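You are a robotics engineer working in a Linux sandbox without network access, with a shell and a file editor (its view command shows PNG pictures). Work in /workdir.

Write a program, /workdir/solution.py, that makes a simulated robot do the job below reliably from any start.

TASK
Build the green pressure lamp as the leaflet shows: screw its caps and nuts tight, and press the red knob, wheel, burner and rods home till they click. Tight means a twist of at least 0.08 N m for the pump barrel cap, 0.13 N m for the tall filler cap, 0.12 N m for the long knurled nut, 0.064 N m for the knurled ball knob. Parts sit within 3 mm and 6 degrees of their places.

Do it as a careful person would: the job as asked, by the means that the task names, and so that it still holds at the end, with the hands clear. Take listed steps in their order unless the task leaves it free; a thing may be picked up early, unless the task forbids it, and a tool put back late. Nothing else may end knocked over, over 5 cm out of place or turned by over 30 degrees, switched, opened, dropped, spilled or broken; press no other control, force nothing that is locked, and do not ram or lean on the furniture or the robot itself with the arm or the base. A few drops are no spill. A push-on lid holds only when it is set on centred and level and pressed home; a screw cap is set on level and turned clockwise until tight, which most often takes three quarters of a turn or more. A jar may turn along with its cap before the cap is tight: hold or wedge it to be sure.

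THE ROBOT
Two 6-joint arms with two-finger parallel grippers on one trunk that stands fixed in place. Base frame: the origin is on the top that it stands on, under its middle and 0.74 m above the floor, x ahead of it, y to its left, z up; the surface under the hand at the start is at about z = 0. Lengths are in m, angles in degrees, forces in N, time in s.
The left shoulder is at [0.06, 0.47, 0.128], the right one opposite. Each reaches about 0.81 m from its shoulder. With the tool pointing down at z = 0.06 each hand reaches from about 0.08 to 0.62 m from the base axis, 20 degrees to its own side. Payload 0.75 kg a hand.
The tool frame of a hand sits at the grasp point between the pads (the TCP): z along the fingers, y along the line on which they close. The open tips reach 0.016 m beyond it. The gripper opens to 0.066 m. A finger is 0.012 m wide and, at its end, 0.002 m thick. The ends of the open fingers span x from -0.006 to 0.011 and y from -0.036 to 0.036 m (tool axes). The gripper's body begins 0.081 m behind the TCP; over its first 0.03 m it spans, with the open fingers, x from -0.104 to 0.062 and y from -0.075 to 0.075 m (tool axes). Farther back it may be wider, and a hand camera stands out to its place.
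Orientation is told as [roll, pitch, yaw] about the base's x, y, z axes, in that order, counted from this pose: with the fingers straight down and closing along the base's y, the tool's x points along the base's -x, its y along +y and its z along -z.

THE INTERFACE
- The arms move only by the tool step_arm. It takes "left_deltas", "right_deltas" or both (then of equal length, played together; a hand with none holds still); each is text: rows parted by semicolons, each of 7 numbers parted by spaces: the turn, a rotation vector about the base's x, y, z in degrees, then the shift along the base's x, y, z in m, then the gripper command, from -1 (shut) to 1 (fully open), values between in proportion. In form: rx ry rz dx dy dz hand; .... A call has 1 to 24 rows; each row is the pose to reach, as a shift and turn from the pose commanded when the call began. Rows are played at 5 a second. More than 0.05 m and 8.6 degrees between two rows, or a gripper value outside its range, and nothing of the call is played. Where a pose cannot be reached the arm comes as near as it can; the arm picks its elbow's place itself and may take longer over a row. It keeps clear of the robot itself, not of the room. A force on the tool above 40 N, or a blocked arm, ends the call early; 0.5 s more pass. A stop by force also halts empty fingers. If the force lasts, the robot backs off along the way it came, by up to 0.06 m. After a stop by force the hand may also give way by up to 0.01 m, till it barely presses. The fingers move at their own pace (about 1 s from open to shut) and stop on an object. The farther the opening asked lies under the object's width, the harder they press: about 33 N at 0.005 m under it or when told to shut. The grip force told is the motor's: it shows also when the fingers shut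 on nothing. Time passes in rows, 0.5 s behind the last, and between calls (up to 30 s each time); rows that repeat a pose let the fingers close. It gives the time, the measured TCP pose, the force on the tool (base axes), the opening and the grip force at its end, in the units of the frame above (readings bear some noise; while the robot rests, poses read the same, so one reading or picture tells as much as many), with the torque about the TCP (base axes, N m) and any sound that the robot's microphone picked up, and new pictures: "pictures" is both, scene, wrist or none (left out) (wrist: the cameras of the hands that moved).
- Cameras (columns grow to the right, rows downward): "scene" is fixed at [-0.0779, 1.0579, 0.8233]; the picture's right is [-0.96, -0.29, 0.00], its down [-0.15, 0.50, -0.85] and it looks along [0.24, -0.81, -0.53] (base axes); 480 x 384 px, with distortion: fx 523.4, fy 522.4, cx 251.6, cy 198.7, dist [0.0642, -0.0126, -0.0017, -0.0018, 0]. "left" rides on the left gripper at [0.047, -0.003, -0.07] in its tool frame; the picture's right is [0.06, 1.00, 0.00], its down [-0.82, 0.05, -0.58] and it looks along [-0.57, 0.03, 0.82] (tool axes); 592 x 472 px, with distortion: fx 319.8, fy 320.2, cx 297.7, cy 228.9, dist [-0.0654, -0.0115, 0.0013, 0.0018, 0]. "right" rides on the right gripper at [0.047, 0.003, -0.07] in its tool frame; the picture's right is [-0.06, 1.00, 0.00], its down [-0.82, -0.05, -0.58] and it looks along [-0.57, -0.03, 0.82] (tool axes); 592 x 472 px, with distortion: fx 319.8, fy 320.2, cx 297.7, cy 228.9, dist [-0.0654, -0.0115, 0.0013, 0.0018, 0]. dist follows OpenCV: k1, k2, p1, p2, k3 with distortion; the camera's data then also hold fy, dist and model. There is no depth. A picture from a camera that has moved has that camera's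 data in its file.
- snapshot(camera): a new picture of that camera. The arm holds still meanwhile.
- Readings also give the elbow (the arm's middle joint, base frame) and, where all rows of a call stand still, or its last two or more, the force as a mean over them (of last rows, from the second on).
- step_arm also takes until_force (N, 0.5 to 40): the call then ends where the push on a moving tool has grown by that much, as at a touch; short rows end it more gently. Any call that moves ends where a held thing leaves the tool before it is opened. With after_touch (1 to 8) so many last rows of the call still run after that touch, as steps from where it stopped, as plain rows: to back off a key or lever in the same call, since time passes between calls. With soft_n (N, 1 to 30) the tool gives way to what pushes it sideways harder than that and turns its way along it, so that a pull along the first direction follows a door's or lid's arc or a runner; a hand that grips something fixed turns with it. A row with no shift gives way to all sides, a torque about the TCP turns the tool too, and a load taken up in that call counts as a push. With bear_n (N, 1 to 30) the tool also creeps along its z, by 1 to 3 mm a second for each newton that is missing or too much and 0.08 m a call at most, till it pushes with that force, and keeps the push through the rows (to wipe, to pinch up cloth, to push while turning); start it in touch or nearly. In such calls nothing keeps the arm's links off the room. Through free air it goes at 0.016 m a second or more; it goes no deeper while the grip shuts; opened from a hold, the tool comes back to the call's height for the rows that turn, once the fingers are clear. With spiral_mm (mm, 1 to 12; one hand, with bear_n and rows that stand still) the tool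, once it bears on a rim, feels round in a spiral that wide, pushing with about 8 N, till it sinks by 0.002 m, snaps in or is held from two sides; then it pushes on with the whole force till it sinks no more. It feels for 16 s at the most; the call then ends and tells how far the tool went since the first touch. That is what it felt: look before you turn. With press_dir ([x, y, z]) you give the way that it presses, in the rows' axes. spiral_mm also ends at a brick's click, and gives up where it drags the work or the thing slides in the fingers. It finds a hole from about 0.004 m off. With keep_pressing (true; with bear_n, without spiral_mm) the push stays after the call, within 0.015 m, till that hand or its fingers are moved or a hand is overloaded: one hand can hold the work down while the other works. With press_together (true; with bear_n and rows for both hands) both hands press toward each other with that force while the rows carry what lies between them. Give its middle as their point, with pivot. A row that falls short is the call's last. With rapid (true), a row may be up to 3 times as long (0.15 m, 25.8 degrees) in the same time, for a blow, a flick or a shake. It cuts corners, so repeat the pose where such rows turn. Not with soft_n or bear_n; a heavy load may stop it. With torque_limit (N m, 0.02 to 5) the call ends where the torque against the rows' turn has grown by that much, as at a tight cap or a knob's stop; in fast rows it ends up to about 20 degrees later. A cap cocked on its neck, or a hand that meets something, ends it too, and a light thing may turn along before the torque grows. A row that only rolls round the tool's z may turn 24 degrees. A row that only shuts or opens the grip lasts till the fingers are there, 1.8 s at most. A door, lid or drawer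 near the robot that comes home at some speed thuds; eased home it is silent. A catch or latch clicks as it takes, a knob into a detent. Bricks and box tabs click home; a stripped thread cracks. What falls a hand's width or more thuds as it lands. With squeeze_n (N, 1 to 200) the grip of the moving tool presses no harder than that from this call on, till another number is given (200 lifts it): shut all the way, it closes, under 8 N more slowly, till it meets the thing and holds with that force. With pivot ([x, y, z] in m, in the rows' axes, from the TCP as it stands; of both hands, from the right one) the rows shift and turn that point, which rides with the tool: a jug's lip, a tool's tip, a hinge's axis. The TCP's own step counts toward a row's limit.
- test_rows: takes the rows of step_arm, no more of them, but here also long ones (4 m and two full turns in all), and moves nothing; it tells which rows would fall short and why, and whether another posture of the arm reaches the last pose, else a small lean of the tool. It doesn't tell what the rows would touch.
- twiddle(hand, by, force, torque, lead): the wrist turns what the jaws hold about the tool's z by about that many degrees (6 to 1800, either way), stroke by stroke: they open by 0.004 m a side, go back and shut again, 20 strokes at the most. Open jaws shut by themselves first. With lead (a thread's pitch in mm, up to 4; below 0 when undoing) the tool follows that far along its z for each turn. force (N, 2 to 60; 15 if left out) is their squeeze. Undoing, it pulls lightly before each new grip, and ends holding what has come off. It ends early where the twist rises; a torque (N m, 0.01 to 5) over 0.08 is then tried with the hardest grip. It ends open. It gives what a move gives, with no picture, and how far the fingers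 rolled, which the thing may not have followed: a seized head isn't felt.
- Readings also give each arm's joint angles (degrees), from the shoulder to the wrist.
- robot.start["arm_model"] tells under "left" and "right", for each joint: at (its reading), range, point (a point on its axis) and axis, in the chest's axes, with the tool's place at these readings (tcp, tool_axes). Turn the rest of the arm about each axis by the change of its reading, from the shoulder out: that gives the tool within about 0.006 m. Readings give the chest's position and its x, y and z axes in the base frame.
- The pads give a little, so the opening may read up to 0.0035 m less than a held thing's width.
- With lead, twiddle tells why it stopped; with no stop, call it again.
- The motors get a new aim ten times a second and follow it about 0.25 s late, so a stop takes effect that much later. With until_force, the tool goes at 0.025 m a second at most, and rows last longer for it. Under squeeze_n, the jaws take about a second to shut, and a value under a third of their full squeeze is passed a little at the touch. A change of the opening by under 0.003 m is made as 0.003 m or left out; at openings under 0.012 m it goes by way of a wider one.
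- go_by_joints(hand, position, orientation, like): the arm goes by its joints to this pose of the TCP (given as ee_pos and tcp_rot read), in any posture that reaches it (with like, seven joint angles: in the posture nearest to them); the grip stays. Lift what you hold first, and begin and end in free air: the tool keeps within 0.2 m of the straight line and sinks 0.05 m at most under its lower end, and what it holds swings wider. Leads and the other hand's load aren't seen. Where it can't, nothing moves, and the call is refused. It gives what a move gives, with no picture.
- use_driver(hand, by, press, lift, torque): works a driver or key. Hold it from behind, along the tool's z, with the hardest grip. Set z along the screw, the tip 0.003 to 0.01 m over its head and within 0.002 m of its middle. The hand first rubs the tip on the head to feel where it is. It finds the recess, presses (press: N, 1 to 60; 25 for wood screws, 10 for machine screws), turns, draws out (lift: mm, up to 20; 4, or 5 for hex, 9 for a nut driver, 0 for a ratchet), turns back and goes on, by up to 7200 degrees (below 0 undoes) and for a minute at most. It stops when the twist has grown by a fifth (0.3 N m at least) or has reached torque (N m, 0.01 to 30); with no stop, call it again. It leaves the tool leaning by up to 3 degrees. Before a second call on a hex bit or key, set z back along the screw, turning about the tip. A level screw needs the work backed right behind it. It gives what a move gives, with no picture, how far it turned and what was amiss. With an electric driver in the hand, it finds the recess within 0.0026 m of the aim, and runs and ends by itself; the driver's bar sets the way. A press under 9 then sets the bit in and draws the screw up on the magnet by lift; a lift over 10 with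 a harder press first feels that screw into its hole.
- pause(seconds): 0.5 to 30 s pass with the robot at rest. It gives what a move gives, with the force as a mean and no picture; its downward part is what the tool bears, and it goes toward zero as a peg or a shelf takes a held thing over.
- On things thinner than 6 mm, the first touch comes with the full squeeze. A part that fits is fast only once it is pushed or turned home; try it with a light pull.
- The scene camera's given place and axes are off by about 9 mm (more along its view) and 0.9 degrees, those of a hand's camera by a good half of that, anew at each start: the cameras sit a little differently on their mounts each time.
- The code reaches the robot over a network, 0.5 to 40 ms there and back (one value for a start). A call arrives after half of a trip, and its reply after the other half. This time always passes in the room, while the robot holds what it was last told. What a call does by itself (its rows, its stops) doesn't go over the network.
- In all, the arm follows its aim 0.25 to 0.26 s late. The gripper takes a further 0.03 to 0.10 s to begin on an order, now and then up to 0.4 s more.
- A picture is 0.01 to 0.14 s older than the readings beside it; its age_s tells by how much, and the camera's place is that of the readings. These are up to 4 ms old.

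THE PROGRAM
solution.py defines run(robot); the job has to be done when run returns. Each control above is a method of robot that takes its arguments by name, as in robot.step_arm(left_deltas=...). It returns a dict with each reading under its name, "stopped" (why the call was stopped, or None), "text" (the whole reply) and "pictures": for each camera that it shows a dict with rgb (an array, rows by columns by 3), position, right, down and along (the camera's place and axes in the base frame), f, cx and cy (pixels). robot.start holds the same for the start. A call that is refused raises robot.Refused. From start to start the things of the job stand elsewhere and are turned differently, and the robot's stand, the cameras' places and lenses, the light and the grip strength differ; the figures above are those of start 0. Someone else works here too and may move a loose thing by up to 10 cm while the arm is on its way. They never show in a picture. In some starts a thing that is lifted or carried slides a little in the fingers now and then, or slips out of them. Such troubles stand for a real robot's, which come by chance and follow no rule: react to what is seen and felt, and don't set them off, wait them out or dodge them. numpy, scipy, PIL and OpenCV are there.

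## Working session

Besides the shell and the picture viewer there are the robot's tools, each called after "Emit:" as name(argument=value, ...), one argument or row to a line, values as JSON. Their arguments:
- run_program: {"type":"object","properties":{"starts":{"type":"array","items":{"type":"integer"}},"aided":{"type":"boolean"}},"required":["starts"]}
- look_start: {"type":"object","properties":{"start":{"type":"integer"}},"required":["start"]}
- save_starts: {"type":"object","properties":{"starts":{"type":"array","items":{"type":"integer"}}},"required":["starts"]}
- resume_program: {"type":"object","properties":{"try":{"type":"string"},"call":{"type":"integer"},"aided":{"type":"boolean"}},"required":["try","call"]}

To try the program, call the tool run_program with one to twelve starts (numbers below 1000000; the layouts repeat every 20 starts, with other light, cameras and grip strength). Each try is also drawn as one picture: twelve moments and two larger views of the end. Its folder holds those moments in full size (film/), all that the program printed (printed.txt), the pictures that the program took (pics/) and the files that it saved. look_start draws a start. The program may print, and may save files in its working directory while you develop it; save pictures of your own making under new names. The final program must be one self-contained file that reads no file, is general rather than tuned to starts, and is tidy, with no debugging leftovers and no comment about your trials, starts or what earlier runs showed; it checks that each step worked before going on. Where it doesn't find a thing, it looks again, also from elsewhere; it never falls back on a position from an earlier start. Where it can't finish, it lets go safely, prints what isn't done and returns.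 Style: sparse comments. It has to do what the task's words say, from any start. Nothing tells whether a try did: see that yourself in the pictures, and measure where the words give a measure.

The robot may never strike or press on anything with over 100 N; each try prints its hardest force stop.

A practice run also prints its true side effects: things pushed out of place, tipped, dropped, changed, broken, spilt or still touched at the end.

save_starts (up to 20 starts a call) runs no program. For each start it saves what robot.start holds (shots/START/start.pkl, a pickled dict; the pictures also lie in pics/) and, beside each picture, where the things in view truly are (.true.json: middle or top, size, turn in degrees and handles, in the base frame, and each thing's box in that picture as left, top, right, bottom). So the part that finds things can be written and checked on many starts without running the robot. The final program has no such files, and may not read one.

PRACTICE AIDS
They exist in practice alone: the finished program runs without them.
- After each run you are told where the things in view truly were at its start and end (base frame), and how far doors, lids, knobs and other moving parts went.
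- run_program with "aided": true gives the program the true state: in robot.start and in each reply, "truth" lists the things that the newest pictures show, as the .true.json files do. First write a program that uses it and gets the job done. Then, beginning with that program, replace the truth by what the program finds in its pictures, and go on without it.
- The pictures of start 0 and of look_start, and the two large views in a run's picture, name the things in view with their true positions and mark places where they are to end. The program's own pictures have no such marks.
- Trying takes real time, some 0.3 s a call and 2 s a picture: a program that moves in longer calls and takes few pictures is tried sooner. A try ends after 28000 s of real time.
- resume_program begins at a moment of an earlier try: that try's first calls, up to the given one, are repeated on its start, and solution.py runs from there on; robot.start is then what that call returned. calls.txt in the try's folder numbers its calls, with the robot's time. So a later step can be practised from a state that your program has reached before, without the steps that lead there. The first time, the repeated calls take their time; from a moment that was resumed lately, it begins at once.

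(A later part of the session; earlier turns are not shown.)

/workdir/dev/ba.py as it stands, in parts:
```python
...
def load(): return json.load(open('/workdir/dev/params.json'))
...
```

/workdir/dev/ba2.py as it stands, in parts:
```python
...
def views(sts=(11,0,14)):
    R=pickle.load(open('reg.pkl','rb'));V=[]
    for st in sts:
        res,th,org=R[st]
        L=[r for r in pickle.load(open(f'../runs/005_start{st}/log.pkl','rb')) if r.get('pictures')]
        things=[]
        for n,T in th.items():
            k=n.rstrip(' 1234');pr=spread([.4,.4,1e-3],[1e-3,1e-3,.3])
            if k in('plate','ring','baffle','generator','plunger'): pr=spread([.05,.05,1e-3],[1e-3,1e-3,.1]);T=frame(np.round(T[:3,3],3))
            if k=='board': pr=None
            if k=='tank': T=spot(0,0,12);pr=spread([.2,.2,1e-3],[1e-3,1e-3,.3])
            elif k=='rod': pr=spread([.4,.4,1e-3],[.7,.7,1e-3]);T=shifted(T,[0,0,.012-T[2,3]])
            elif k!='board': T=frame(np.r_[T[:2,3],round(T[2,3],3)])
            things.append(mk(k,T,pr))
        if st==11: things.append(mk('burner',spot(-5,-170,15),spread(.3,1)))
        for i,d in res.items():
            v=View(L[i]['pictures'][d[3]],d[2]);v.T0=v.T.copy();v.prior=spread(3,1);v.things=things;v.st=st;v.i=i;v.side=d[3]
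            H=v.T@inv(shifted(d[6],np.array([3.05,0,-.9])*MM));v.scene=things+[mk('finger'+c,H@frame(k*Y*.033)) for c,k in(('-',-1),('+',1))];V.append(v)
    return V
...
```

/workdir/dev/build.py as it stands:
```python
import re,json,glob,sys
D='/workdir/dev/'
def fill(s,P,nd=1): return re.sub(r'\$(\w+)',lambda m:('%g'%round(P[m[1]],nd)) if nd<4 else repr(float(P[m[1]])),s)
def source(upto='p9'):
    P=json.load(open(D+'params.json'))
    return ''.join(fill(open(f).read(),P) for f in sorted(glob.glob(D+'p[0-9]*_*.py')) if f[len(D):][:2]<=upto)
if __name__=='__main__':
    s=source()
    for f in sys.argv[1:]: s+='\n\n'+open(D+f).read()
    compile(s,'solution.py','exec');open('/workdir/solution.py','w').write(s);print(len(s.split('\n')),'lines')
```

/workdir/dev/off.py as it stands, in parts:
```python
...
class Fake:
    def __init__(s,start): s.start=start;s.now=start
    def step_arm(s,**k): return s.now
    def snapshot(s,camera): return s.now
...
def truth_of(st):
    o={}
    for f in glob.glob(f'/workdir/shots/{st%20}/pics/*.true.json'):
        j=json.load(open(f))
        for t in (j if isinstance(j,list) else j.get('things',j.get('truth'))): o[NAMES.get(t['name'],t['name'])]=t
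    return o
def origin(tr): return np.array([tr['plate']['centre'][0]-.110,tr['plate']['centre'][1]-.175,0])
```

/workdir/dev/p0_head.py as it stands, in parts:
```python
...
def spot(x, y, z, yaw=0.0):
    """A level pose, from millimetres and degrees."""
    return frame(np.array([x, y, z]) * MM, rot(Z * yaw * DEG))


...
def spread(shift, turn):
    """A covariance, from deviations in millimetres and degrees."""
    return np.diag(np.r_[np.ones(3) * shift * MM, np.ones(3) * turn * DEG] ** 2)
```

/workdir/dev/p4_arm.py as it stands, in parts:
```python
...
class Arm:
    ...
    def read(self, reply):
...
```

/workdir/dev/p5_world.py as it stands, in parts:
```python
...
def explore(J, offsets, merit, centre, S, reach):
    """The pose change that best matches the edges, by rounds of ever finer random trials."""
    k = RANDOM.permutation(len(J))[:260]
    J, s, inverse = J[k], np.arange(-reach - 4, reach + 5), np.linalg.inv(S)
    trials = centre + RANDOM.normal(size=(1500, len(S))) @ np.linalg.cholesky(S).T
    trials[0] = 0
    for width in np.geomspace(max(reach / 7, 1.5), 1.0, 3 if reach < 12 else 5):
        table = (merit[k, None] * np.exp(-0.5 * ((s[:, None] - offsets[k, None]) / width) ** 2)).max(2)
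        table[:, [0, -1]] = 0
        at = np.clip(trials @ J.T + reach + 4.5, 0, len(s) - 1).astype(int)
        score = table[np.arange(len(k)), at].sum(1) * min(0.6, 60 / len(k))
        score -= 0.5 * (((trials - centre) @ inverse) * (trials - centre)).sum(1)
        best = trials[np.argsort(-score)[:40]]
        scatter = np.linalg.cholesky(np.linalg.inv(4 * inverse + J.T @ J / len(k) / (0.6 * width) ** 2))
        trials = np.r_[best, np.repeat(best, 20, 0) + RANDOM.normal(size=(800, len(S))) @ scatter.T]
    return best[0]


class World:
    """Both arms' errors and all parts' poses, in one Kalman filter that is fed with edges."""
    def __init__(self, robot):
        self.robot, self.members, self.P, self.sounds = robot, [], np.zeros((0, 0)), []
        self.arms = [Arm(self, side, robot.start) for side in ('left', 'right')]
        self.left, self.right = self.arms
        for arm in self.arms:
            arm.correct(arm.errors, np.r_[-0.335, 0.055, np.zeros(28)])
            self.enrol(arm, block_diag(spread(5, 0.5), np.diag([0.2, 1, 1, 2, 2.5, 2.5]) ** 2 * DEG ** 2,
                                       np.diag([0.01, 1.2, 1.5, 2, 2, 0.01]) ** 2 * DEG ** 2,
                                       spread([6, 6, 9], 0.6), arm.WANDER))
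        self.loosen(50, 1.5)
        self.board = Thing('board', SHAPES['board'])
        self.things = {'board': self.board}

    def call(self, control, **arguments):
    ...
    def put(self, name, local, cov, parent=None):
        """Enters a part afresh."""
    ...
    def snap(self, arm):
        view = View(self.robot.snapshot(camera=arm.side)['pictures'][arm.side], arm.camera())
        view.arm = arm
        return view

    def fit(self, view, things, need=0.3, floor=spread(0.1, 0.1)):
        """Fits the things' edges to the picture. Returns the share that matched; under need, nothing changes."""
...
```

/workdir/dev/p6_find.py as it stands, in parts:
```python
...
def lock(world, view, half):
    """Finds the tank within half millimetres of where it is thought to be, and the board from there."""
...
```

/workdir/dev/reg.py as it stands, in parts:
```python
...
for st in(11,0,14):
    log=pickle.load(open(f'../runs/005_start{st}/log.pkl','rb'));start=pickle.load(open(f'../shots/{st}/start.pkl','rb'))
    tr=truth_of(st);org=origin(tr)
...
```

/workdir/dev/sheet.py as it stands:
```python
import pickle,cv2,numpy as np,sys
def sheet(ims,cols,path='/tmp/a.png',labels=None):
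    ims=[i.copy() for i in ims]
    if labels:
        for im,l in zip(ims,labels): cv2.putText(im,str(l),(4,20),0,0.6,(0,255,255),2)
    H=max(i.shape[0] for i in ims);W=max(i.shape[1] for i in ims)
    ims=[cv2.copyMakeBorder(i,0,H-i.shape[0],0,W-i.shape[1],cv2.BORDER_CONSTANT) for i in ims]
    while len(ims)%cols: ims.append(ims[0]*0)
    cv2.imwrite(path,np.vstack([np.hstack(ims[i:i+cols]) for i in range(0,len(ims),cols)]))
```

```bash
cd /workdir/dev; python - <<'E'
s=open('p5_world.py').read()
s=s.replace('''        table[:, [0, -1]] = 0
''','''        table[:, [0, -1]] = table.mean(1, keepdims=True) / 2
        table = np.log(1 + table / (table.mean(1, keepdims=True) + 0.1))
''').replace("min(0.6, 60 / len(k))","min(0.5, 50 / len(k))")
s=s.replace('''block_diag(spread(5, 0.5), np.diag([0.2, 1, 1, 2, 2.5, 2.5]) ** 2 * DEG ** 2,
                                       np.diag([0.01, 1.2, 1.5, 2, 2, 0.01]) ** 2 * DEG ** 2,''','''block_diag(spread([6, 3, 2], 0.4), np.diag([0.1, 0.6, 0.6, 1.2, 2.2, 2.2]) ** 2 * DEG ** 2,
                                       np.diag([0.01, 0.6, 1.2, 2, 2, 0.01]) ** 2 * DEG ** 2,''')
open('p5_world.py','w').write(s)
E
cat > t_lock.py <<'E'
from off import *
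R=pickle.load(open('reg.pkl','rb'))
for st in(11,0,14):
  log=pickle.load(open(f'../runs/005_start{st}/log.pkl','rb'));start=pickle.load(open(f'../shots/{st}/start.pkl','rb'))
  L=[r for r in log if r.get('pictures')];o=[]
  for i in [3,7,8,9,10,11,12,13,29,31,32,33,35,36,37,38,39]:
    rb=Fake(start);w=World(rb)
    w.put('tank',spot(0,0,12),spread([.7,.7,.1],[.1,.1,1]))
    for n,p in(('plate',(110,175,22)),('ring',(110,330,22)),('baffle',(-55,262,22))): w.put(n,spot(*p),spread([1,1,.1],[.1,.1,1]))
    r=L[i];rb.now=r;w.call('step_arm');arm=w.left if r['side']=='left' else w.right
    v=w.snap(arm);qf=w.fit(v,arm.fingers,.2,spread(.3,.3));lock(w,v,100);s=''
    for k in range(4):
        q=w.fit(v,[w.board,w.things['tank']],.48);s+='%.2f '%q
        if q>.48: break
    g=gap(v.T,R[st][0][i][2]);o.append(f'{i}: {s}{norm(g[:3])*1e3:.1f}mm')
  print(' | '.join(o))
E
OMP_NUM_THREADS=1 python t_lock.py
```

```text
3: 0.66 0.7mm | 7: 0.62 1.4mm | 8: 0.64 0.3mm | 9: 0.69 1.5mm | 10: 0.61 0.3mm | 11: 0.64 1.4mm | 12: 0.58 1.0mm | 13: 0.62 1.3mm | 29: 0.65 0.8mm | 31: 0.33 0.33 0.34 0.29 39.3mm | 32: 0.63 2.4mm | 33: 0.60 1.5mm | 35: 0.61 1.8mm | 36: 0.60 1.7mm | 37: 0.56 1.2mm | 38: 0.62 1.4mm | 39: 0.59 1.2mm
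3: 0.69 0.7mm | 7: 0.62 1.5mm | 8: 0.64 0.6mm | 9: 0.68 1.2mm | 10: 0.62 0.3mm | 11: 0.63 0.6mm | 12: 0.56 1.5mm | 13: 0.61 1.7mm | 29: 0.67 0.8mm | 31: 0.67 0.7mm | 32: 0.65 2.1mm | 33: 0.65 1.4mm | 35: 0.65 2.1mm | 36: 0.63 1.6mm | 37: 0.59 1.0mm | 38: 0.61 1.5mm | 39: 0.62 1.1mm
3: 0.66 0.6mm | 7: 0.63 0.6mm | 8: 0.62 0.3mm | 9: 0.69 0.8mm | 10: 0.61 0.3mm | 11: 0.62 1.5mm | 12: 0.54 2.2mm | 13: 0.62 1.0mm | 29: 0.65 0.4mm | 31: 0.53 21.9mm | 32: 0.64 1.9mm | 33: 0.62 1.6mm | 35: 0.61 1.7mm | 36: 0.64 1.5mm | 37: 0.60 1.6mm | 38: 0.62 1.6mm | 39: 0.62 0.9mm
```

```bash
cd /workdir/dev; python - <<'E'
from off import *
for n in('strainer','pump cap','knob','wheel','filler cap','collar','globe','hood','nut','burner','ball'):
    o=[]
    for st in range(20):
        tr=truth_of(st)
        if 'plate' not in tr: 
            org=np.array([tr['generator']['centre'][0]+.01,tr['generator']['centre'][1]+.255,0])
        else: org=origin(tr)
        if n in tr:
            c=(np.array(tr[n]['centre'])-org)*1e3;t=tr[n]
            o.append('%d:%.0f,%.0f'%(st,c[0],c[1])+(' t%d y%d z%s'%(t['tilt'],t['yaw'],[round(z*1e3) for z in t['foot_top_z']]) if n in('burner','nut') or t['tilt']>0 else ''))
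    print(n,' | '.join(o))
print(truth_of(0)['burner'],truth_of(0)['nut'])
E
```

```text
strainer 0:-45,-329 | 1:-10,-375 | 2:12,-351 | 3:32,-334 | 4:22,-221 | 5:2,-400 t8 y78 z[11, 35] | 6:-44,-304 | 7:-42,-223 | 8:-35,-391 t8 y33 z[11, 36] | 9:-74,-338 | 10:-42,-361 | 11:15,-390 t8 y14 z[11, 35] | 12:-26,-350 t8 y-129 z[11, 36] | 13:-10,-375 | 14:-10,-375 | 15:-46,-379 | 16:-35,-382 t8 y-124 z[11, 36] | 17:26,-292 | 18:35,-247 | 19:16,-364 t5 y-117 z[11, 35]
pump cap 0:-47,-270 | 1:-85,-283 | 2:47,-257 | 3:-85,-283 | 4:-85,-283 | 5:-92,-332 | 6:-85,-283 | 7:-53,-288 | 8:-46,-332 | 9:-85,-283 | 10:-85,-283 | 11:-51,-278 | 12:-85,-283 | 13:-85,-283 | 14:-85,-283 | 15:28,-239 | 16:-85,-283 | 17:-85,-283 | 18:-85,-313 | 19:27,-291
knob 0:46,-377 | 1:61,-289 | 2:-85,-334 | 3:-85,-334 | 4:-85,-334 | 5:-44,-324 | 6:-85,-334 | 7:-85,-334 | 8:-66,-283 | 9:-44,-280 | 10:-85,-334 | 11:27,-313 | 12:-45,-265 | 13:22,-244 | 14:-4,-225 | 15:-85,-334 | 16:-85,-334 | 17:-85,-334 | 18:-38,-390 | 19:-47,-295
wheel 0:-85,-385 | 1:-85,-385 | 2:-85,-385 | 3:-63,-385 | 4:-85,-385 | 5:-85,-385 | 6:-74,-388 | 7:-85,-385 | 8:-85,-385 | 9:-85,-385 | 10:-85,-385 | 11:-101,-398 | 12:-99,-364 | 13:-67,-389 | 14:-63,-382 | 15:-84,-296 | 16:-92,-400 | 17:-66,-385 | 18:-85,-385 | 19:-85,-385
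filler cap 0:-103,-233 | 1:-85,-232 | 2:-71,-238 | 3:-85,-232 | 4:-49,-228 | 5:-85,-232 | 6:-85,-232 | 7:-85,-232 | 8:-85,-232 | 9:33,-270 | 10:95,-256 | 11:-85,-232 | 12:-85,-232 | 13:-85,-232 | 14:-85,-232 | 15:-85,-232 | 16:-85,-232 | 17:-85,-232 | 18:-88,-249 | 19:-85,-232
collar 0:-81,147 | 1:-55,155 | 2:-55,155 | 3:-83,155 | 4:-110,150 | 5:-55,155 | 6:-100,157 | 7:-126,151 | 8:-55,155 | 9:-55,155 | 10:-45,165 | 11:-55,155 | 12:-12,149 | 13:-92,164 | 14:-67,148 | 15:-55,155 | 16:-55,155 | 17:-22,161 | 18:-62,145 | 19:-113,145
globe 0:120,-170 | 1:113,-176 | 2:120,-170 | 3:151,-46 | 4:120,-170 | 5:147,-70 | 6:144,-162 | 7:146,-74 | 8:102,-158 | 9:90,-174 | 10:146,-121 | 11:105,-192 | 12:123,-188 | 13:120,-170 | 14:142,-193 | 15:120,-170 | 16:137,-183 | 17:120,-170 | 18:120,-170 | 19:129,-165
hood 0:161,-340 | 1:111,-384 | 2:160,-331 | 3:149,-339 | 4:140,-325 | 5:151,-339 | 6:110,-325 | 7:110,-325 | 8:135,-349 | 9:153,-338 | 10:94,-379 | 11:145,-345 | 12:103,-359 | 13:124,-336 | 14:91,-356 | 15:110,-366 | 16:110,-325 | 17:151,-341 | 18:122,-359 | 19:146,-336
nut 0:-156,-85 t90 y-84 z[0, 21] | 1:-181,-126 t90 y109 z[-2, 22] | 2:-167,-158 t90 y12 z[0, 21] | 3:-183,-230 t90 y41 z[0, 21] | 4:-119,-34 t90 y142 z[9, 35] | 6:-184,-254 t90 y-22 z[0, 21] | 7:-187,-137 t90 y88 z[0, 21] | 8:-114,-178 t90 y-170 z[9, 35] | 9:-178,-67 t90 y46 z[0, 21] | 10:-163,-169 t90 y-26 z[0, 21] | 11:-208,-201 t90 y-24 z[-3, 23] | 12:-129,-94 t90 y69 z[9, 35] | 13:-157,-130 t90 y-175 z[-4, 25] | 14:-169,-190 t90 y119 z[0, 21] | 15:-169,-208 t90 y171 z[0, 21] | 16:-167,-143 t90 y19 z[0, 21] | 17:-152,-261 t90 y135 z[0, 21] | 18:-176,-275 t90 y-94 z[0, 21] | 19:-167,-293 t90 y-160 z[-3, 23]
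burner 0:14,-138 t71 y-130 z[-31, 94] | 1:-18,-170 t0 y-90 z[15, 173] | 2:-43,-118 t71 y88 z[-31, 94] | 3:-20,-135 t71 y67 z[-31, 94] | 4:-1,-134 t68 y115 z[-19, 86] | 5:21,-134 t72 y54 z[-31, 95] | 6:-50,-171 t72 y-175 z[-31, 95] | 7:-10,-146 t69 y109 z[-22, 89] | 8:-18,-170 t0 y-90 z[15, 173] | 9:-27,-185 t72 y-115 z[-31, 95] | 10:-46,-166 t82 y-158 z[-20, 84] | 11:-18,-170 t0 y-90 z[15, 173] | 12:-22,-151 t70 y103 z[-28, 92] | 13:-41,-158 t71 y124 z[-31, 94] | 14:-41,-150 t71 y106 z[-31, 94] | 15:-18,-170 t0 y-90 z[15, 173] | 16:-18,-170 t0 y-90 z[15, 173] | 17:-18,-170 t0 y-90 z[15, 173] | 18:-30,-144 t72 y130 z[-31, 95] | 19:3,-195 t69 y-91 z[-20, 87]
ball 
{'name': 'twin-mantle burner', 'centre': [0.324, -0.168, 0.032], 'size': [0.075, 0.046, 0.158], 'yaw': -130.0, 'tilt': 71, 'foot_top_z': [-0.031, 0.094], 'box': [-37, -13, 76, 127]} {'name': 'long knurled nut', 'centre': [0.154, -0.115, 0.011], 'size': [0.021, 0.021, 0.03], 'yaw': -84.0, 'tilt': 90, 'foot_top_z': [0.0, 0.021]}
```

```bash
cd /workdir/dev; ls -la; wc -l p*.py; cat build.py; cat p0_head.py p1_shapes.py
```

```text
total 80068
drwxr-xr-x 3 agent agent     4096 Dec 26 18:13 .
drwxr-xr-x 7 agent agent     4096 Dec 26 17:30 ..
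drwxr-xr-x 2 agent agent     4096 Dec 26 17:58 __pycache__
-rw-r--r-- 1 agent agent     1796 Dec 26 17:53 armfit.py
-rw-r--r-- 1 agent agent     1096 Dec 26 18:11 armfit2.py
-rw-r--r-- 1 agent agent     3503 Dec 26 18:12 ba.py
-rw-r--r-- 1 agent agent    17500 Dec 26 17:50 ba11.pkl
-rw-r--r-- 1 agent agent    43896 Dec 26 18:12 ba2.pkl
-rw-r--r-- 1 agent agent     1660 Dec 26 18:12 ba2.py
-rw-r--r-- 1 agent agent      538 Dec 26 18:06 build.py
-rw-r--r-- 1 agent agent 40823759 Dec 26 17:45 cams11.pkl
-rw-r--r-- 1 agent agent     1311 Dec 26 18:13 col.py
-rw-r--r-- 1 agent agent      908 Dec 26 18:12 crops.py
-rw-r--r-- 1 agent agent     3129 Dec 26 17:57 exp1.py
-rw-r--r-- 1 agent agent     2709 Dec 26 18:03 fing0.py
-rw-r--r-- 1 agent agent     1109 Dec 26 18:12 fing1.py
-rw-r--r-- 1 agent agent     1556 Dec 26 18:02 fric.py
-rw-r--r-- 1 agent agent     1109 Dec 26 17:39 kin.py
-rw-r--r-- 1 agent agent     2463 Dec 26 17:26 lib0.py
-rw-r--r-- 1 agent agent     2998 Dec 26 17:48 measure.py
-rw-r--r-- 1 agent agent     5697 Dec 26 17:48 models0.py
-rw-r--r-- 1 agent agent     1714 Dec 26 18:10 off.py
-rw-r--r-- 1 agent agent     2256 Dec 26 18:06 p0_head.py
-rw-r--r-- 1 agent agent     6246 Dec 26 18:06 p1_shapes.py
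-rw-r--r-- 1 agent agent     5780 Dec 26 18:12 p2_models.py
-rw-r--r-- 1 agent agent     6612 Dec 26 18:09 p3_view.py
-rw-r--r-- 1 agent agent     9962 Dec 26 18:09 p4_arm.py
-rw-r--r-- 1 agent agent     6672 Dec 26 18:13 p5_world.py
-rw-r--r-- 1 agent agent     3774 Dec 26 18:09 p6_find.py
-rw-r--r-- 1 agent agent     2340 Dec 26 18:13 params.json
-rw-r--r-- 1 agent agent     3881 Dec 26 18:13 params_ba.json
-rw-r--r-- 1 agent agent    94071 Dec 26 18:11 reg.pkl
-rw-r--r-- 1 agent agent     1475 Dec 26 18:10 reg.py
-rw-r--r-- 1 agent agent     4851 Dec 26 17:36 sfm.py
-rw-r--r-- 1 agent agent 40840107 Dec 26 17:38 sfm11.pkl
-rw-r--r-- 1 agent agent      518 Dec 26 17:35 sheet.py
-rw-r--r-- 1 agent agent      894 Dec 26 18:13 t_lock.py
   95 p0_head.py
  117 p1_shapes.py
   85 p2_models.py
  138 p3_view.py
  205 p4_arm.py
  137 p5_world.py
   72 p6_find.py
  849 total
import re,json,glob,sys
D='/workdir/dev/'
def fill(s,P,nd=1): return re.sub(r'\$(\w+)',lambda m:('%g'%round(P[m[1]],nd)) if nd<4 else repr(float(P[m[1]])),s)
def source(upto='p9'):
    P=json.load(open(D+'params.json'))
    return ''.join(fill(open(f).read(),P) for f in sorted(glob.glob(D+'p[0-9]*_*.py')) if f[len(D):][:2]<=upto)
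if __name__=='__main__':
    s=source()
    for f in sys.argv[1:]: s+='\n\n'+open(D+f).read()
    compile(s,'solution.py','exec');open('/workdir/solution.py','w').write(s);print(len(s.split('\n')),'lines')
"""Builds the green pressure lamp with two arms, guided by their hand cameras."""
import itertools

import cv2
import numpy as np
from scipy.linalg import block_diag
from scipy.spatial import ConvexHull, cKDTree
from scipy.spatial.transform import Rotation

cv2.setNumThreads(1)
MM = 1e-3
DEG = np.pi / 180
X, Y, Z = np.eye(3)
norm = np.linalg.norm


# ---------------------------------------------------------------- poses (4 x 4, metres and radians)

def rot(v):
    return cv2.Rodrigues(np.asarray(v, float))[0]


def rotvec(R):
    return Rotation.from_matrix(R).as_rotvec()


def frame(t=(0, 0, 0), R=None):
    T = np.eye(4)
    T[:3, 3] = t
    if R is not None:
        T[:3, :3] = R
    return T


def spot(x, y, z, yaw=0.0):
    """A level pose, from millimetres and degrees."""
    return frame(np.array([x, y, z]) * MM, rot(Z * yaw * DEG))


def inv(T):
    return frame(-T[:3, :3].T @ T[:3, 3], T[:3, :3].T)


def apply(T, P):
    return np.asarray(P) @ T[:3, :3].T + T[:3, 3]


def nudge(T, d):
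    """T shifted by d[:3] and turned about its own origin by d[3:], in the outer axes."""
    return frame(T[:3, 3] + d[:3], rot(d[3:]) @ T[:3, :3])


def gap(A, B):
    """The nudge that takes B to A."""
    return np.r_[A[:3, 3] - B[:3, 3], rotvec(A[:3, :3] @ B[:3, :3].T)]


def shifted(T, v):
    return frame(T[:3, 3] + v, T[:3, :3])


def unit(v):
    return v / np.maximum(norm(v, axis=-1, keepdims=True), 1e-12)


def heading(angle):
    return np.array([np.cos(angle), np.sin(angle), 0.0])


def swing(a, b):
    """The shortest rotation from direction a to direction b."""
    c = np.cross(a, b)
    return rot(unit(c) * np.arctan2(norm(c), a @ b))


def wrap(a, period=2 * np.pi):
    return (a + period / 2) % period - period / 2


def lever(p):
    """Turns a nudge about the point p into the same nudge about the origin."""
    L = np.eye(6)
    L[:3, 3:] = np.cross(np.eye(3), p)
    return L


def carry(T):
    """Turns a nudge in the frame T, about its origin, into one in the outer frame."""
    return lever(T[:3, 3]) @ np.kron(np.eye(2), T[:3, :3])


def spread(shift, turn):
    """A covariance, from deviations in millimetres and degrees."""
    return np.diag(np.r_[np.ones(3) * shift * MM, np.ones(3) * turn * DEG] ** 2)


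# ---------------------------------------------------------------- shapes (given in millimetres)

GREY, WOOD, BLOCK, GREEN, BRASS, DARK, RED, STEEL, WHITE, GLASS, HOLE, FINGER, ANY = range(13)


class Lathe:
    """A surface of revolution. A third number in a (radius, height) pair sets the stuff from there on."""

    def __init__(self, stuff, profile, at=(0, 0, 0), axis=Z, holes=()):
        self.stuff = np.array([(stuff := p[2] if len(p) > 2 else stuff) for p in profile])
        self.r, self.z = np.array([p[:2] for p in profile], float).T * MM
        self.T = frame(np.array(at) * MM, swing(Z, unit(np.array(axis, float))))
        self.holes = np.array(holes, float).reshape(-1, 3) * MM
        self.dr, self.dz = np.diff(self.r), np.diff(self.z)
        bend = np.abs(wrap(np.diff(np.arctan2(self.dz, self.dr))))
        sharp = np.r_[True, (bend > 40 * DEG) | (np.diff(self.stuff[:-1]) != 0), True]
        self.rims = np.flatnonzero(sharp & (self.r > 0.5 * MM))
        self.folds = np.flatnonzero(~sharp)
        self.middle = apply(self.T, Z * (self.z.min() + self.z.max()) / 2)
        self.size = np.hypot(self.r.max(), np.ptp(self.z) / 2)

    def points(self, tags):
        k, a = tags.T
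        r, z = (np.interp(k, np.arange(len(v)), v) for v in (self.r, self.z))
        return apply(self.T, np.c_[r * np.cos(a), r * np.sin(a), z])

    def cloud(self, pitch):
        rings = [k + j / n for k, length in enumerate(np.hypot(self.dr, self.dz))
                 for n in [int(length / pitch + 0.999)] for j in range(n)] + [len(self.dr)]
        counts = 1 + (6.3 * np.interp(rings, np.arange(len(self.r)), self.r) / pitch + 0.5).astype(int)
        return self.points(np.array([(k, 2 * np.pi * j / n) for k, n in zip(rings, counts) for j in range(n)]))

    def edges(self, eye, pitch):
        """Tags and tangents of points on the rims and on the outline as seen from eye."""
        eye = apply(inv(self.T), eye)
        far, toward = np.hypot(eye[0], eye[1]) + 1e-9, np.arctan2(eye[1], eye[0])
        flat = np.abs(self.dz) < 1e-9
        graze = (self.r[:-1] * self.dz + (eye[2] - self.z[:-1]) * self.dr) / (far * np.where(flat, 1e-12, self.dz))
        graze = np.arccos(np.clip(graze, -1, 1))
        tags, ways = [np.zeros((0, 2))], [np.zeros((0, 3))]
        for k in (*self.rims, *self.folds):
            a = np.linspace(-np.pi, np.pi, max(10, int(6.3 * self.r[k] / pitch)), endpoint=False)
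            if k in self.folds:
                facing = [(np.abs(a) < graze[j]) == (self.dz[j] > -1e-9) for j in (k - 1, k)]
                a = a[facing[0] != facing[1]]
            a = a + toward
            tags.append(np.c_[np.full(len(a), k), a])
            ways.append(np.c_[-np.sin(a), np.cos(a), 0 * a])
        for k in np.flatnonzero((graze > 0) & (graze < np.pi)):
            n = int(np.hypot(self.dr[k], self.dz[k]) / pitch + 0.6)
            for a in (toward - graze[k], toward + graze[k]):
                tags.append(np.c_[k + (np.arange(n) + 0.5) / max(n, 1), np.full(n, a)])
                ways.append(np.tile(unit(self.dr[k] * heading(a) + self.dz[k] * Z), (n, 1)))
        return np.vstack(tags), np.vstack(ways) @ self.T[:3, :3].T

    def hit(self, eye, rays):
        o, d = apply(inv(self.T), eye), rays @ self.T[:3, :3]
        flat = np.abs(self.dz) < 1e-9
        slope = self.dr / np.where(flat, 1, self.dz)
        r0, dz = self.r[:-1] + slope * (o[2] - self.z[:-1]), d[:, 2:]
        across, ahead = 1 - dz ** 2, d[:, :2] @ o[:2, None]
        a, b = across - (slope * dz) ** 2, ahead - r0 * slope * dz
        with np.errstate(all='ignore'):
            root = np.sqrt(b * b - a * (o[:2] @ o[:2] - r0 ** 2))
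            t = np.where(flat, (self.z[:-1] - o[2]) / dz, np.stack([(-b - root) / a, (-b + root) / a]))
            r = np.sqrt(o[:2] @ o[:2] + 2 * t * ahead + t * t * across)
            s = np.where(flat, (r - self.r[:-1]) / self.dr, (o[2] + t * dz - self.z[:-1]) / self.dz)
            t = np.where((s >= 0) & (s <= 1) & (t > 0), t, np.inf)
            for x, y, radius in self.holes:
                t[np.hypot(o[0] + t * d[:, :1] - x, o[1] + t * d[:, 1:2] - y) < radius] = np.inf
        t = t.min(0)
        return t.min(1), self.stuff[t.argmin(1)]


class Hull:
    """A convex solid."""

    def __init__(self, stuff, corners):
        self.stuff, self.corners = np.array([stuff]), np.array(corners, float) * MM
        hull = ConvexHull(self.corners)
        self.planes = hull.equations
        self.lines = np.array([np.delete(hull.simplices[i], k) for i, k in np.ndindex(hull.neighbors.shape)
                               if i < hull.neighbors[i, k]
                               and self.planes[i, :3] @ self.planes[hull.neighbors[i, k], :3] < 0.95])
        self.middle = (self.corners.min(0) + self.corners.max(0)) / 2
        self.size = norm(self.corners - self.middle, axis=1).max()

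    def points(self, tags):
        a, b = (self.corners[tags[:, k].astype(int)] for k in (0, 1))
        return a + (b - a) * tags[:, 2:]

    def cloud(self, pitch):
        return np.vstack([self.corners, self.points(self.edges(None, pitch)[0])])

    def edges(self, eye, pitch):
        way = self.corners[self.lines[:, 1]] - self.corners[self.lines[:, 0]]
        n = np.clip(norm(way, axis=1) / pitch, 1, 70).astype(int)
        along = np.concatenate([(np.arange(k) + 0.5) / k for k in n])
        return np.c_[np.repeat(self.lines, n, 0), along], np.repeat(unit(way), n, 0)

    def hit(self, eye, rays):
        rate = rays @ self.planes[:, :3].T + 1e-12
        t = -(self.planes[:, :3] @ eye + self.planes[:, 3]) / rate
        enter, leave = np.where(rate < 0, t, 0).max(1), np.where(rate > 0, t, np.inf).min(1)
        return np.where((enter < leave) & (enter > 0), enter, np.inf), np.repeat(self.stuff, len(rays))


def box(stuff, x, y, z0, z1, length, width, yaw=0.0):
    corners = itertools.product((-length / 2, length / 2), (-width / 2, width / 2), (z0, z1))
    return Hull(stuff, np.array(list(corners)) @ rot(Z * yaw * DEG).T + [x, y, 0])


def holder(x, y, radius, side=32.0, top=26.0):
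    """A wooden block with a socket in it."""
    return [box(BLOCK, x, y, 12, top, side, side), Lathe(ANY, [(radius, top + 0.05), (0, top + 0.05)], (x, y, 0))]
```

```bash
cd /workdir/dev; cat p2_models.py; cat params.json
```

```text
# ---------------------------------------------------------------- the kit
# The board's frame: z = 0 on the table, the tank's seat at x = y = 0. A part's frame sits at its foot.

BOARD_TOP = 12.0
BOSSES = [(sx * $bo_d, sy * $bo_d) for sx, sy in ((1, -1), (-1, -1), (1, 1), (-1, 1))]
ROD_RACK = [(4, 385), (-29, 340), (-62, 385), (-95, 340)]
BURNER_RACK, STRAINER_RACK, PEG = (-5, -170), (-10, -375), (-85, -130)


def tube(outer, inner, top, x, y):
    return Lathe(BRASS, [(outer, 56), (outer, top), (inner, top, HOLE), (0, top)], (x, y, 0))


def can(stuff, radius, height, hole=0.0):
    return [Lathe(stuff, [(0, 0), (radius, 0), (radius, height), *[(hole, height, HOLE)] * (hole > 0), (0, height)])]


def bore(stuff, radius, height, x, y):
    return Lathe(stuff, [(radius, height), (radius, 0)], (x, y, 0))


SHAPES = {
    'board': [box(WOOD, $bx, 0, 11.5, BOARD_TOP, $bl, $bw),
              *holder(*BURNER_RACK, $bb_r), *holder(-10, -255, $gb_r), *holder(-10, -315, $pb_r),
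              *holder(*STRAINER_RACK, $sb_r), *[shape for at in ROD_RACK for shape in holder(*at, $rb_r)],
              Lathe(BLOCK, [($peg_r, 12), ($peg_r, $peg_z), (0, $peg_z)], (*PEG, 0)),
              *[box(BLOCK, *$cl_d * heading(a * DEG)[:2], 12, $cl_z, $cl_w, $cl_l, a) for a in (0, $cl_a, -$cl_a)],
              *[box(BLOCK, 110, 330 + side * $rail_y, 12, 22, $rail_l, $rail_w) for side in (-1, 1)]],
    'tank': [Lathe(GREEN, [($tR, 0), ($tR, $tz1), ($tR2, $tz2), ($tR3, $tz3), ($sR, $tz4), ($sR, $sz), (0, $sz)]),
             tube($ct_R, $ct_r, $ct_z, 0, 0), tube($st_R, $st_r, $st_z, -27, 0),
             tube($fn_R, $fn_r, $fn_z, 0, 58), tube($pn_R, $pn_r, $pn_z, 0, -58),
             Lathe(BRASS, [($v_R, 56), ($v_R, $v_z), ($v_r, $v_z, STEEL), ($v_r, $v_z2), (0, $v_z2)], (-58, 0, 0))],
    'plunger': [Lathe(ANY, [(0, 0), ($pg_R, 0), ($pg_R, $pg_c), ($pg_r, $pg_c, STEEL), ($pg_r, $pg_z0, BRASS),
                            ($pg_F, $pg_z0), ($pg_F, $pg_z1), ($pg_r, $pg_z1, STEEL), ($pg_r, $pg_h), (0, $pg_h)])],
    'pump cap': can(BRASS, $pc_R, $pc_h, $pc_r),
    'knob': can(RED, $rk_R, $rk_h),
    'strainer': [Lathe(BRASS, [(0, 0), ($sn_b, 0), ($sn_b, $sn_z), ($sn_R, $sn_z), ($sn_R, $sn_h),
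                               ($sn_r, $sn_h, ANY), (0, $sn_h)])],
    'wheel': can(DARK, $wh_R, $wh_h),
    'filler cap': can(BRASS, $fc_R, $fc_h),
    'collar': [Lathe(ANY, [($co_r, 0), ($co_R, 0), ($co_R, $co_h, STEEL), ($co_r, $co_h, ANY), ($co_r, 0)])],
    'plate': [Lathe(STEEL, [($pl_c, 0), ($pl_R, 0), ($pl_R, $pl_t), ($pl_Ro, $pl_t), ($pl_Ro, $pl_h), ($pl_Ri, $pl_h),
                            ($pl_Ri, $pl_t), ($pl_c, $pl_t), ($pl_c, 0)], holes=[(-27, 0, $pl_s)]),
              bore(STEEL, $pl_s, $pl_t, -27, 0),
              *[Lathe(STEEL, [($bo_R, $pl_t), ($bo_R, $bo_h), ($bo_r, $bo_h, ANY), (0, $bo_h)], (*at, 0))
                for at in BOSSES]],
    'baffle': [Lathe(BRASS, [($bf_Ri, 0), ($bf_R, 0), ($bf_R, $bf_t), ($bf_Ro, $bf_z2), ($bf_Ro, $bf_h),
                             ($bf_Ri, $bf_h), ($bf_Ri, 0)], holes=[(-27, 0, $bf_s)]),
               bore(BRASS, $bf_s, $bf_z3, -27, 0)],
    'generator': [Lathe(BRASS, [(0, 0), ($ge_r, 0), ($ge_r, $ge_z0), ($ge_R, $ge_z0), ($ge_R, $ge_z1), ($ge_r, $ge_z1),
                                ($ge_r, $ge_z2), ($ge_t, $ge_h), (0, $ge_h)])],
    'nut': [Lathe(BRASS, [(0, 0, HOLE), ($nu_b, 0, BRASS), ($nu_R, 0), ($nu_R, $nu_h), ($nu_r, $nu_h, HOLE), (0, $nu_h)])],
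    'burner': [Lathe(BRASS, [(0, 0), ($bu_r0, 0), ($bu_r0, $bu_z0), ($bu_R, $bu_z0), ($bu_R, $bu_z1), ($bu_r, $bu_z1),
                             ($bu_r, $bu_zb + 2)]),
               Lathe(STEEL, [($bu_sr, $bu_zt - 2), ($bu_sr, $bu_h), (0, $bu_h)]),
               box(BRASS, $bu_x, 0, $bu_zb, $bu_zt, $bu_l, $bu_w),
               Lathe(BRASS, [(0, -$bu_cy), ($bu_cr, -$bu_cy), ($bu_cr, $bu_cy), (0, $bu_cy)], (0, 0, $bu_cz), Y),
               Lathe(BRASS, [(0, $bu_sz), ($bu_sR, $bu_sz), ($bu_sR, $bu_zb + 1)], (-27, 0, 0)),
               *[Lathe(WHITE, [(0, $bu_m0), (5.5, $bu_m0), ($bu_mr, $bu_m0 + 6), ($bu_mr, $bu_m1 - 6),
                               ($bu_cr, $bu_m1 + 2, BRASS), ($bu_cr, $bu_cz)], (0, side * $bu_cy, 0)) for side in (-1, 1)]],
    'rod': [Lathe(STEEL, [(0, 0), ($ro_r, 0), ($ro_r, $ro_z0), ($ro_R, $ro_z0), ($ro_R, $ro_z1), ($ro_r2, $ro_z1),
                          ($ro_r2, $ro_z2), ($ro_t, $ro_h), (0, $ro_h)])],
    'globe': [Lathe(GLASS, [($gl_r, 0), ($gl_R, 0), ($gl_R, $gl_h), ($gl_r, $gl_h), ($gl_r, 0)])],
    'ring': [Lathe(STEEL, [($rg_Ri, 0), ($rg_R, 0), ($rg_R, $rg_t), ($rg_Ro, $rg_t), ($rg_Ro, $rg_h), ($rg_Ri, $rg_h),
                           ($rg_Ri, 0)], holes=[(*at, $rg_r) for at in BOSSES]),
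             *[bore(STEEL, $rg_r, $rg_t, *at) for at in BOSSES]],
    'hood': [Lathe(GREEN, [(0, $hd_z0), ($hd_R, $hd_z0), ($hd_R, $hd_z1), ($hd_r1, $hd_z2), ($hd_r1, $hd_z3),
                           ($hd_r2, $hd_z3), ($hd_r2, $hd_z4), ($hd_r3, $hd_h), ($hd_r, $hd_h, HOLE), (0, $hd_h)])],
    'ball': [Lathe(BRASS, [(0, 0), ($ba_R, 0), ($ba_R, $ba_z), ($ba_r, $ba_h), (0, $ba_h)])],
}


def finger(side):
    """One finger in the tool's axes, as if shut: its blade, and the shoulder and carriage behind that."""
    blade = [($f_xf, $f_y0, $f_z), ($f_xb, $f_y0, $f_z), ($f_xf, $f_t, $f_z), ($f_xb, $f_t, $f_z),
             ($f_xf2, $f_yb, -40), ($f_xf2, $f_yo, -40), ($f_xb2, $f_yb, -40), ($f_xb2, $f_yo, -40)]
    shoulder = itertools.product((-24, $f_sx), (7, $f_sy), ($f_sz, -82))
    return [Hull(FINGER, np.array(blade) * [1, side, 1]), Hull(FINGER, np.array(list(shoulder)) * [1, side, 1])]


FINGERS = {side: finger(side) for side in (-1, 1)}
HAND = [box(FINGER, 0, 0, -112, -80, 50, 152), box(FINGER, -64, 0, -150, -80, 82, 50),
        box(FINGER, 0, 0, -235, -112, 66, 66)]
{
"ba_R": 12.24,
"ba_h": 21.88,
"ba_r": 8.17,
"ba_z": 16.42,
"bb_r": 6.3,
"bf_R": 36.85,
"bf_Ri": 9.57,
"bf_Ro": 12.87,
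"bf_h": 10.57,
"bf_s": 6.69,
"bf_t": 1.13,
"bf_z2": 2.77,
"bf_z3": 2.42,
"bl": 318.68,
"bo_R": 6.11,
"bo_d": 42.03,
"bo_h": 12.75,
"bo_r": 2.94,
"bu_R": 8.08,
"bu_cr": 4.06,
"bu_cy": 27.12,
"bu_cz": 88.67,
"bu_h": 156.29,
"bu_l": 39.58,
"bu_m0": 47.42,
"bu_m1": 74.2,
"bu_mr": 9.71,
"bu_r": 5.74,
"bu_r0": 5.0,
"bu_sR": 7.3,
"bu_sr": 3.0,
"bu_sz": 69,
"bu_w": 15.9,
"bu_x": -15.04,
"bu_z0": 10.98,
"bu_z1": 14.23,
"bu_zb": 79.05,
"bu_zt": 90.97,
"bw": 819.02,
"bx": 29.61,
"cl_a": 120,
"cl_d": 85.96,
"cl_l": 33.15,
"cl_w": 14.31,
"cl_z": 23.37,
"co_R": 40.09,
"co_h": 45.76,
"co_r": 38.2,
"ct_R": 8.79,
"ct_r": 5.94,
"ct_z": 123.12,
"f_t": 0.65,
"f_xb": -1.6,
"f_xb2": -21.43,
"f_xf": 8.68,
"f_xf2": 20.17,
"f_y0": -0.05,
"f_yb": 5.54,
"f_yo": 24.15,
"fc_R": 14.49,
"fc_h": 21.15,
"fn_R": 11.17,
"fn_r": 8.11,
"fn_z": 79.73,
"gb_r": 3.4,
"ge_R": 5.25,
"ge_h": 81.92,
"ge_r": 2.85,
"ge_t": 1.22,
"ge_z0": 11.59,
"ge_z1": 12.86,
"ge_z2": 76.84,
"gl_R": 49.07,
"gl_h": 99.25,
"gl_r": 46.51,
"hd_R": 65.42,
"hd_h": 52.93,
"hd_r": 3.89,
"hd_r1": 25.38,
"hd_r2": 28.96,
"hd_r3": 8.44,
"hd_z0": 8,
"hd_z1": 8.6,
"hd_z2": 27,
"hd_z3": 47.6,
"hd_z4": 48.3,
"nu_R": 10.3,
"nu_b": 6.0,
"nu_h": 30.0,
"nu_r": 3.3,
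"pb_r": 8.04,
"pc_R": 13.5,
"pc_h": 14.12,
"pc_r": 3.5,
"peg_r": 5.43,
"peg_z": 22.28,
"pg_F": 7.24,
"pg_R": 7.5,
"pg_c": 7.0,
"pg_h": 64.61,
"pg_r": 2.96,
"pg_z0": 32.95,
"pg_z1": 36.15,
"pl_R": 66.97,
"pl_Ri": 50.7,
"pl_Ro": 52.96,
"pl_c": 9.74,
"pl_h": 8.45,
"pl_s": 6.65,
"pl_t": 2.45,
"pn_R": 9.93,
"pn_r": 7.4,
"pn_z": 75.98,
"rail_l": 127.11,
"rail_w": 4.24,
"rail_y": 25.99,
"rb_r": 3.7,
"rg_R": 66.94,
"rg_Ri": 50.79,
"rg_Ro": 52.88,
"rg_h": 9.79,
"rg_r": 3.3,
"rg_t": 2.71,
"rk_R": 9.79,
"rk_h": 14.53,
"ro_R": 5.26,
"ro_h": 93.79,
"ro_r": 2.96,
"ro_r2": 2.33,
"ro_t": 0.85,
"ro_z0": 81.8,
"ro_z1": 84.8,
"ro_z2": 90.86,
"sR": 33.99,
"sb_r": 8.05,
"sn_R": 10.45,
"sn_b": 7.28,
"sn_h": 20.1,
"sn_r": 7.38,
"sn_z": 13.01,
"st_R": 5.77,
"st_r": 3.09,
"st_z": 126.01,
"sz": 68.66,
"tR": 78.1,
"tR2": 77.22,
"tR3": 75.61,
"tz1": 52,
"tz2": 57.58,
"tz3": 60.59,
"tz4": 61.2,
"v_R": 7.46,
"v_r": 3.31,
"v_z": 76.02,
"v_z2": 83.98,
"wh_R": 14.14,
"wh_h": 12.79,
"f_z": 15.29,
"f_sx": 24.5,
"f_sy": 28,
"f_sz": -41
}
```

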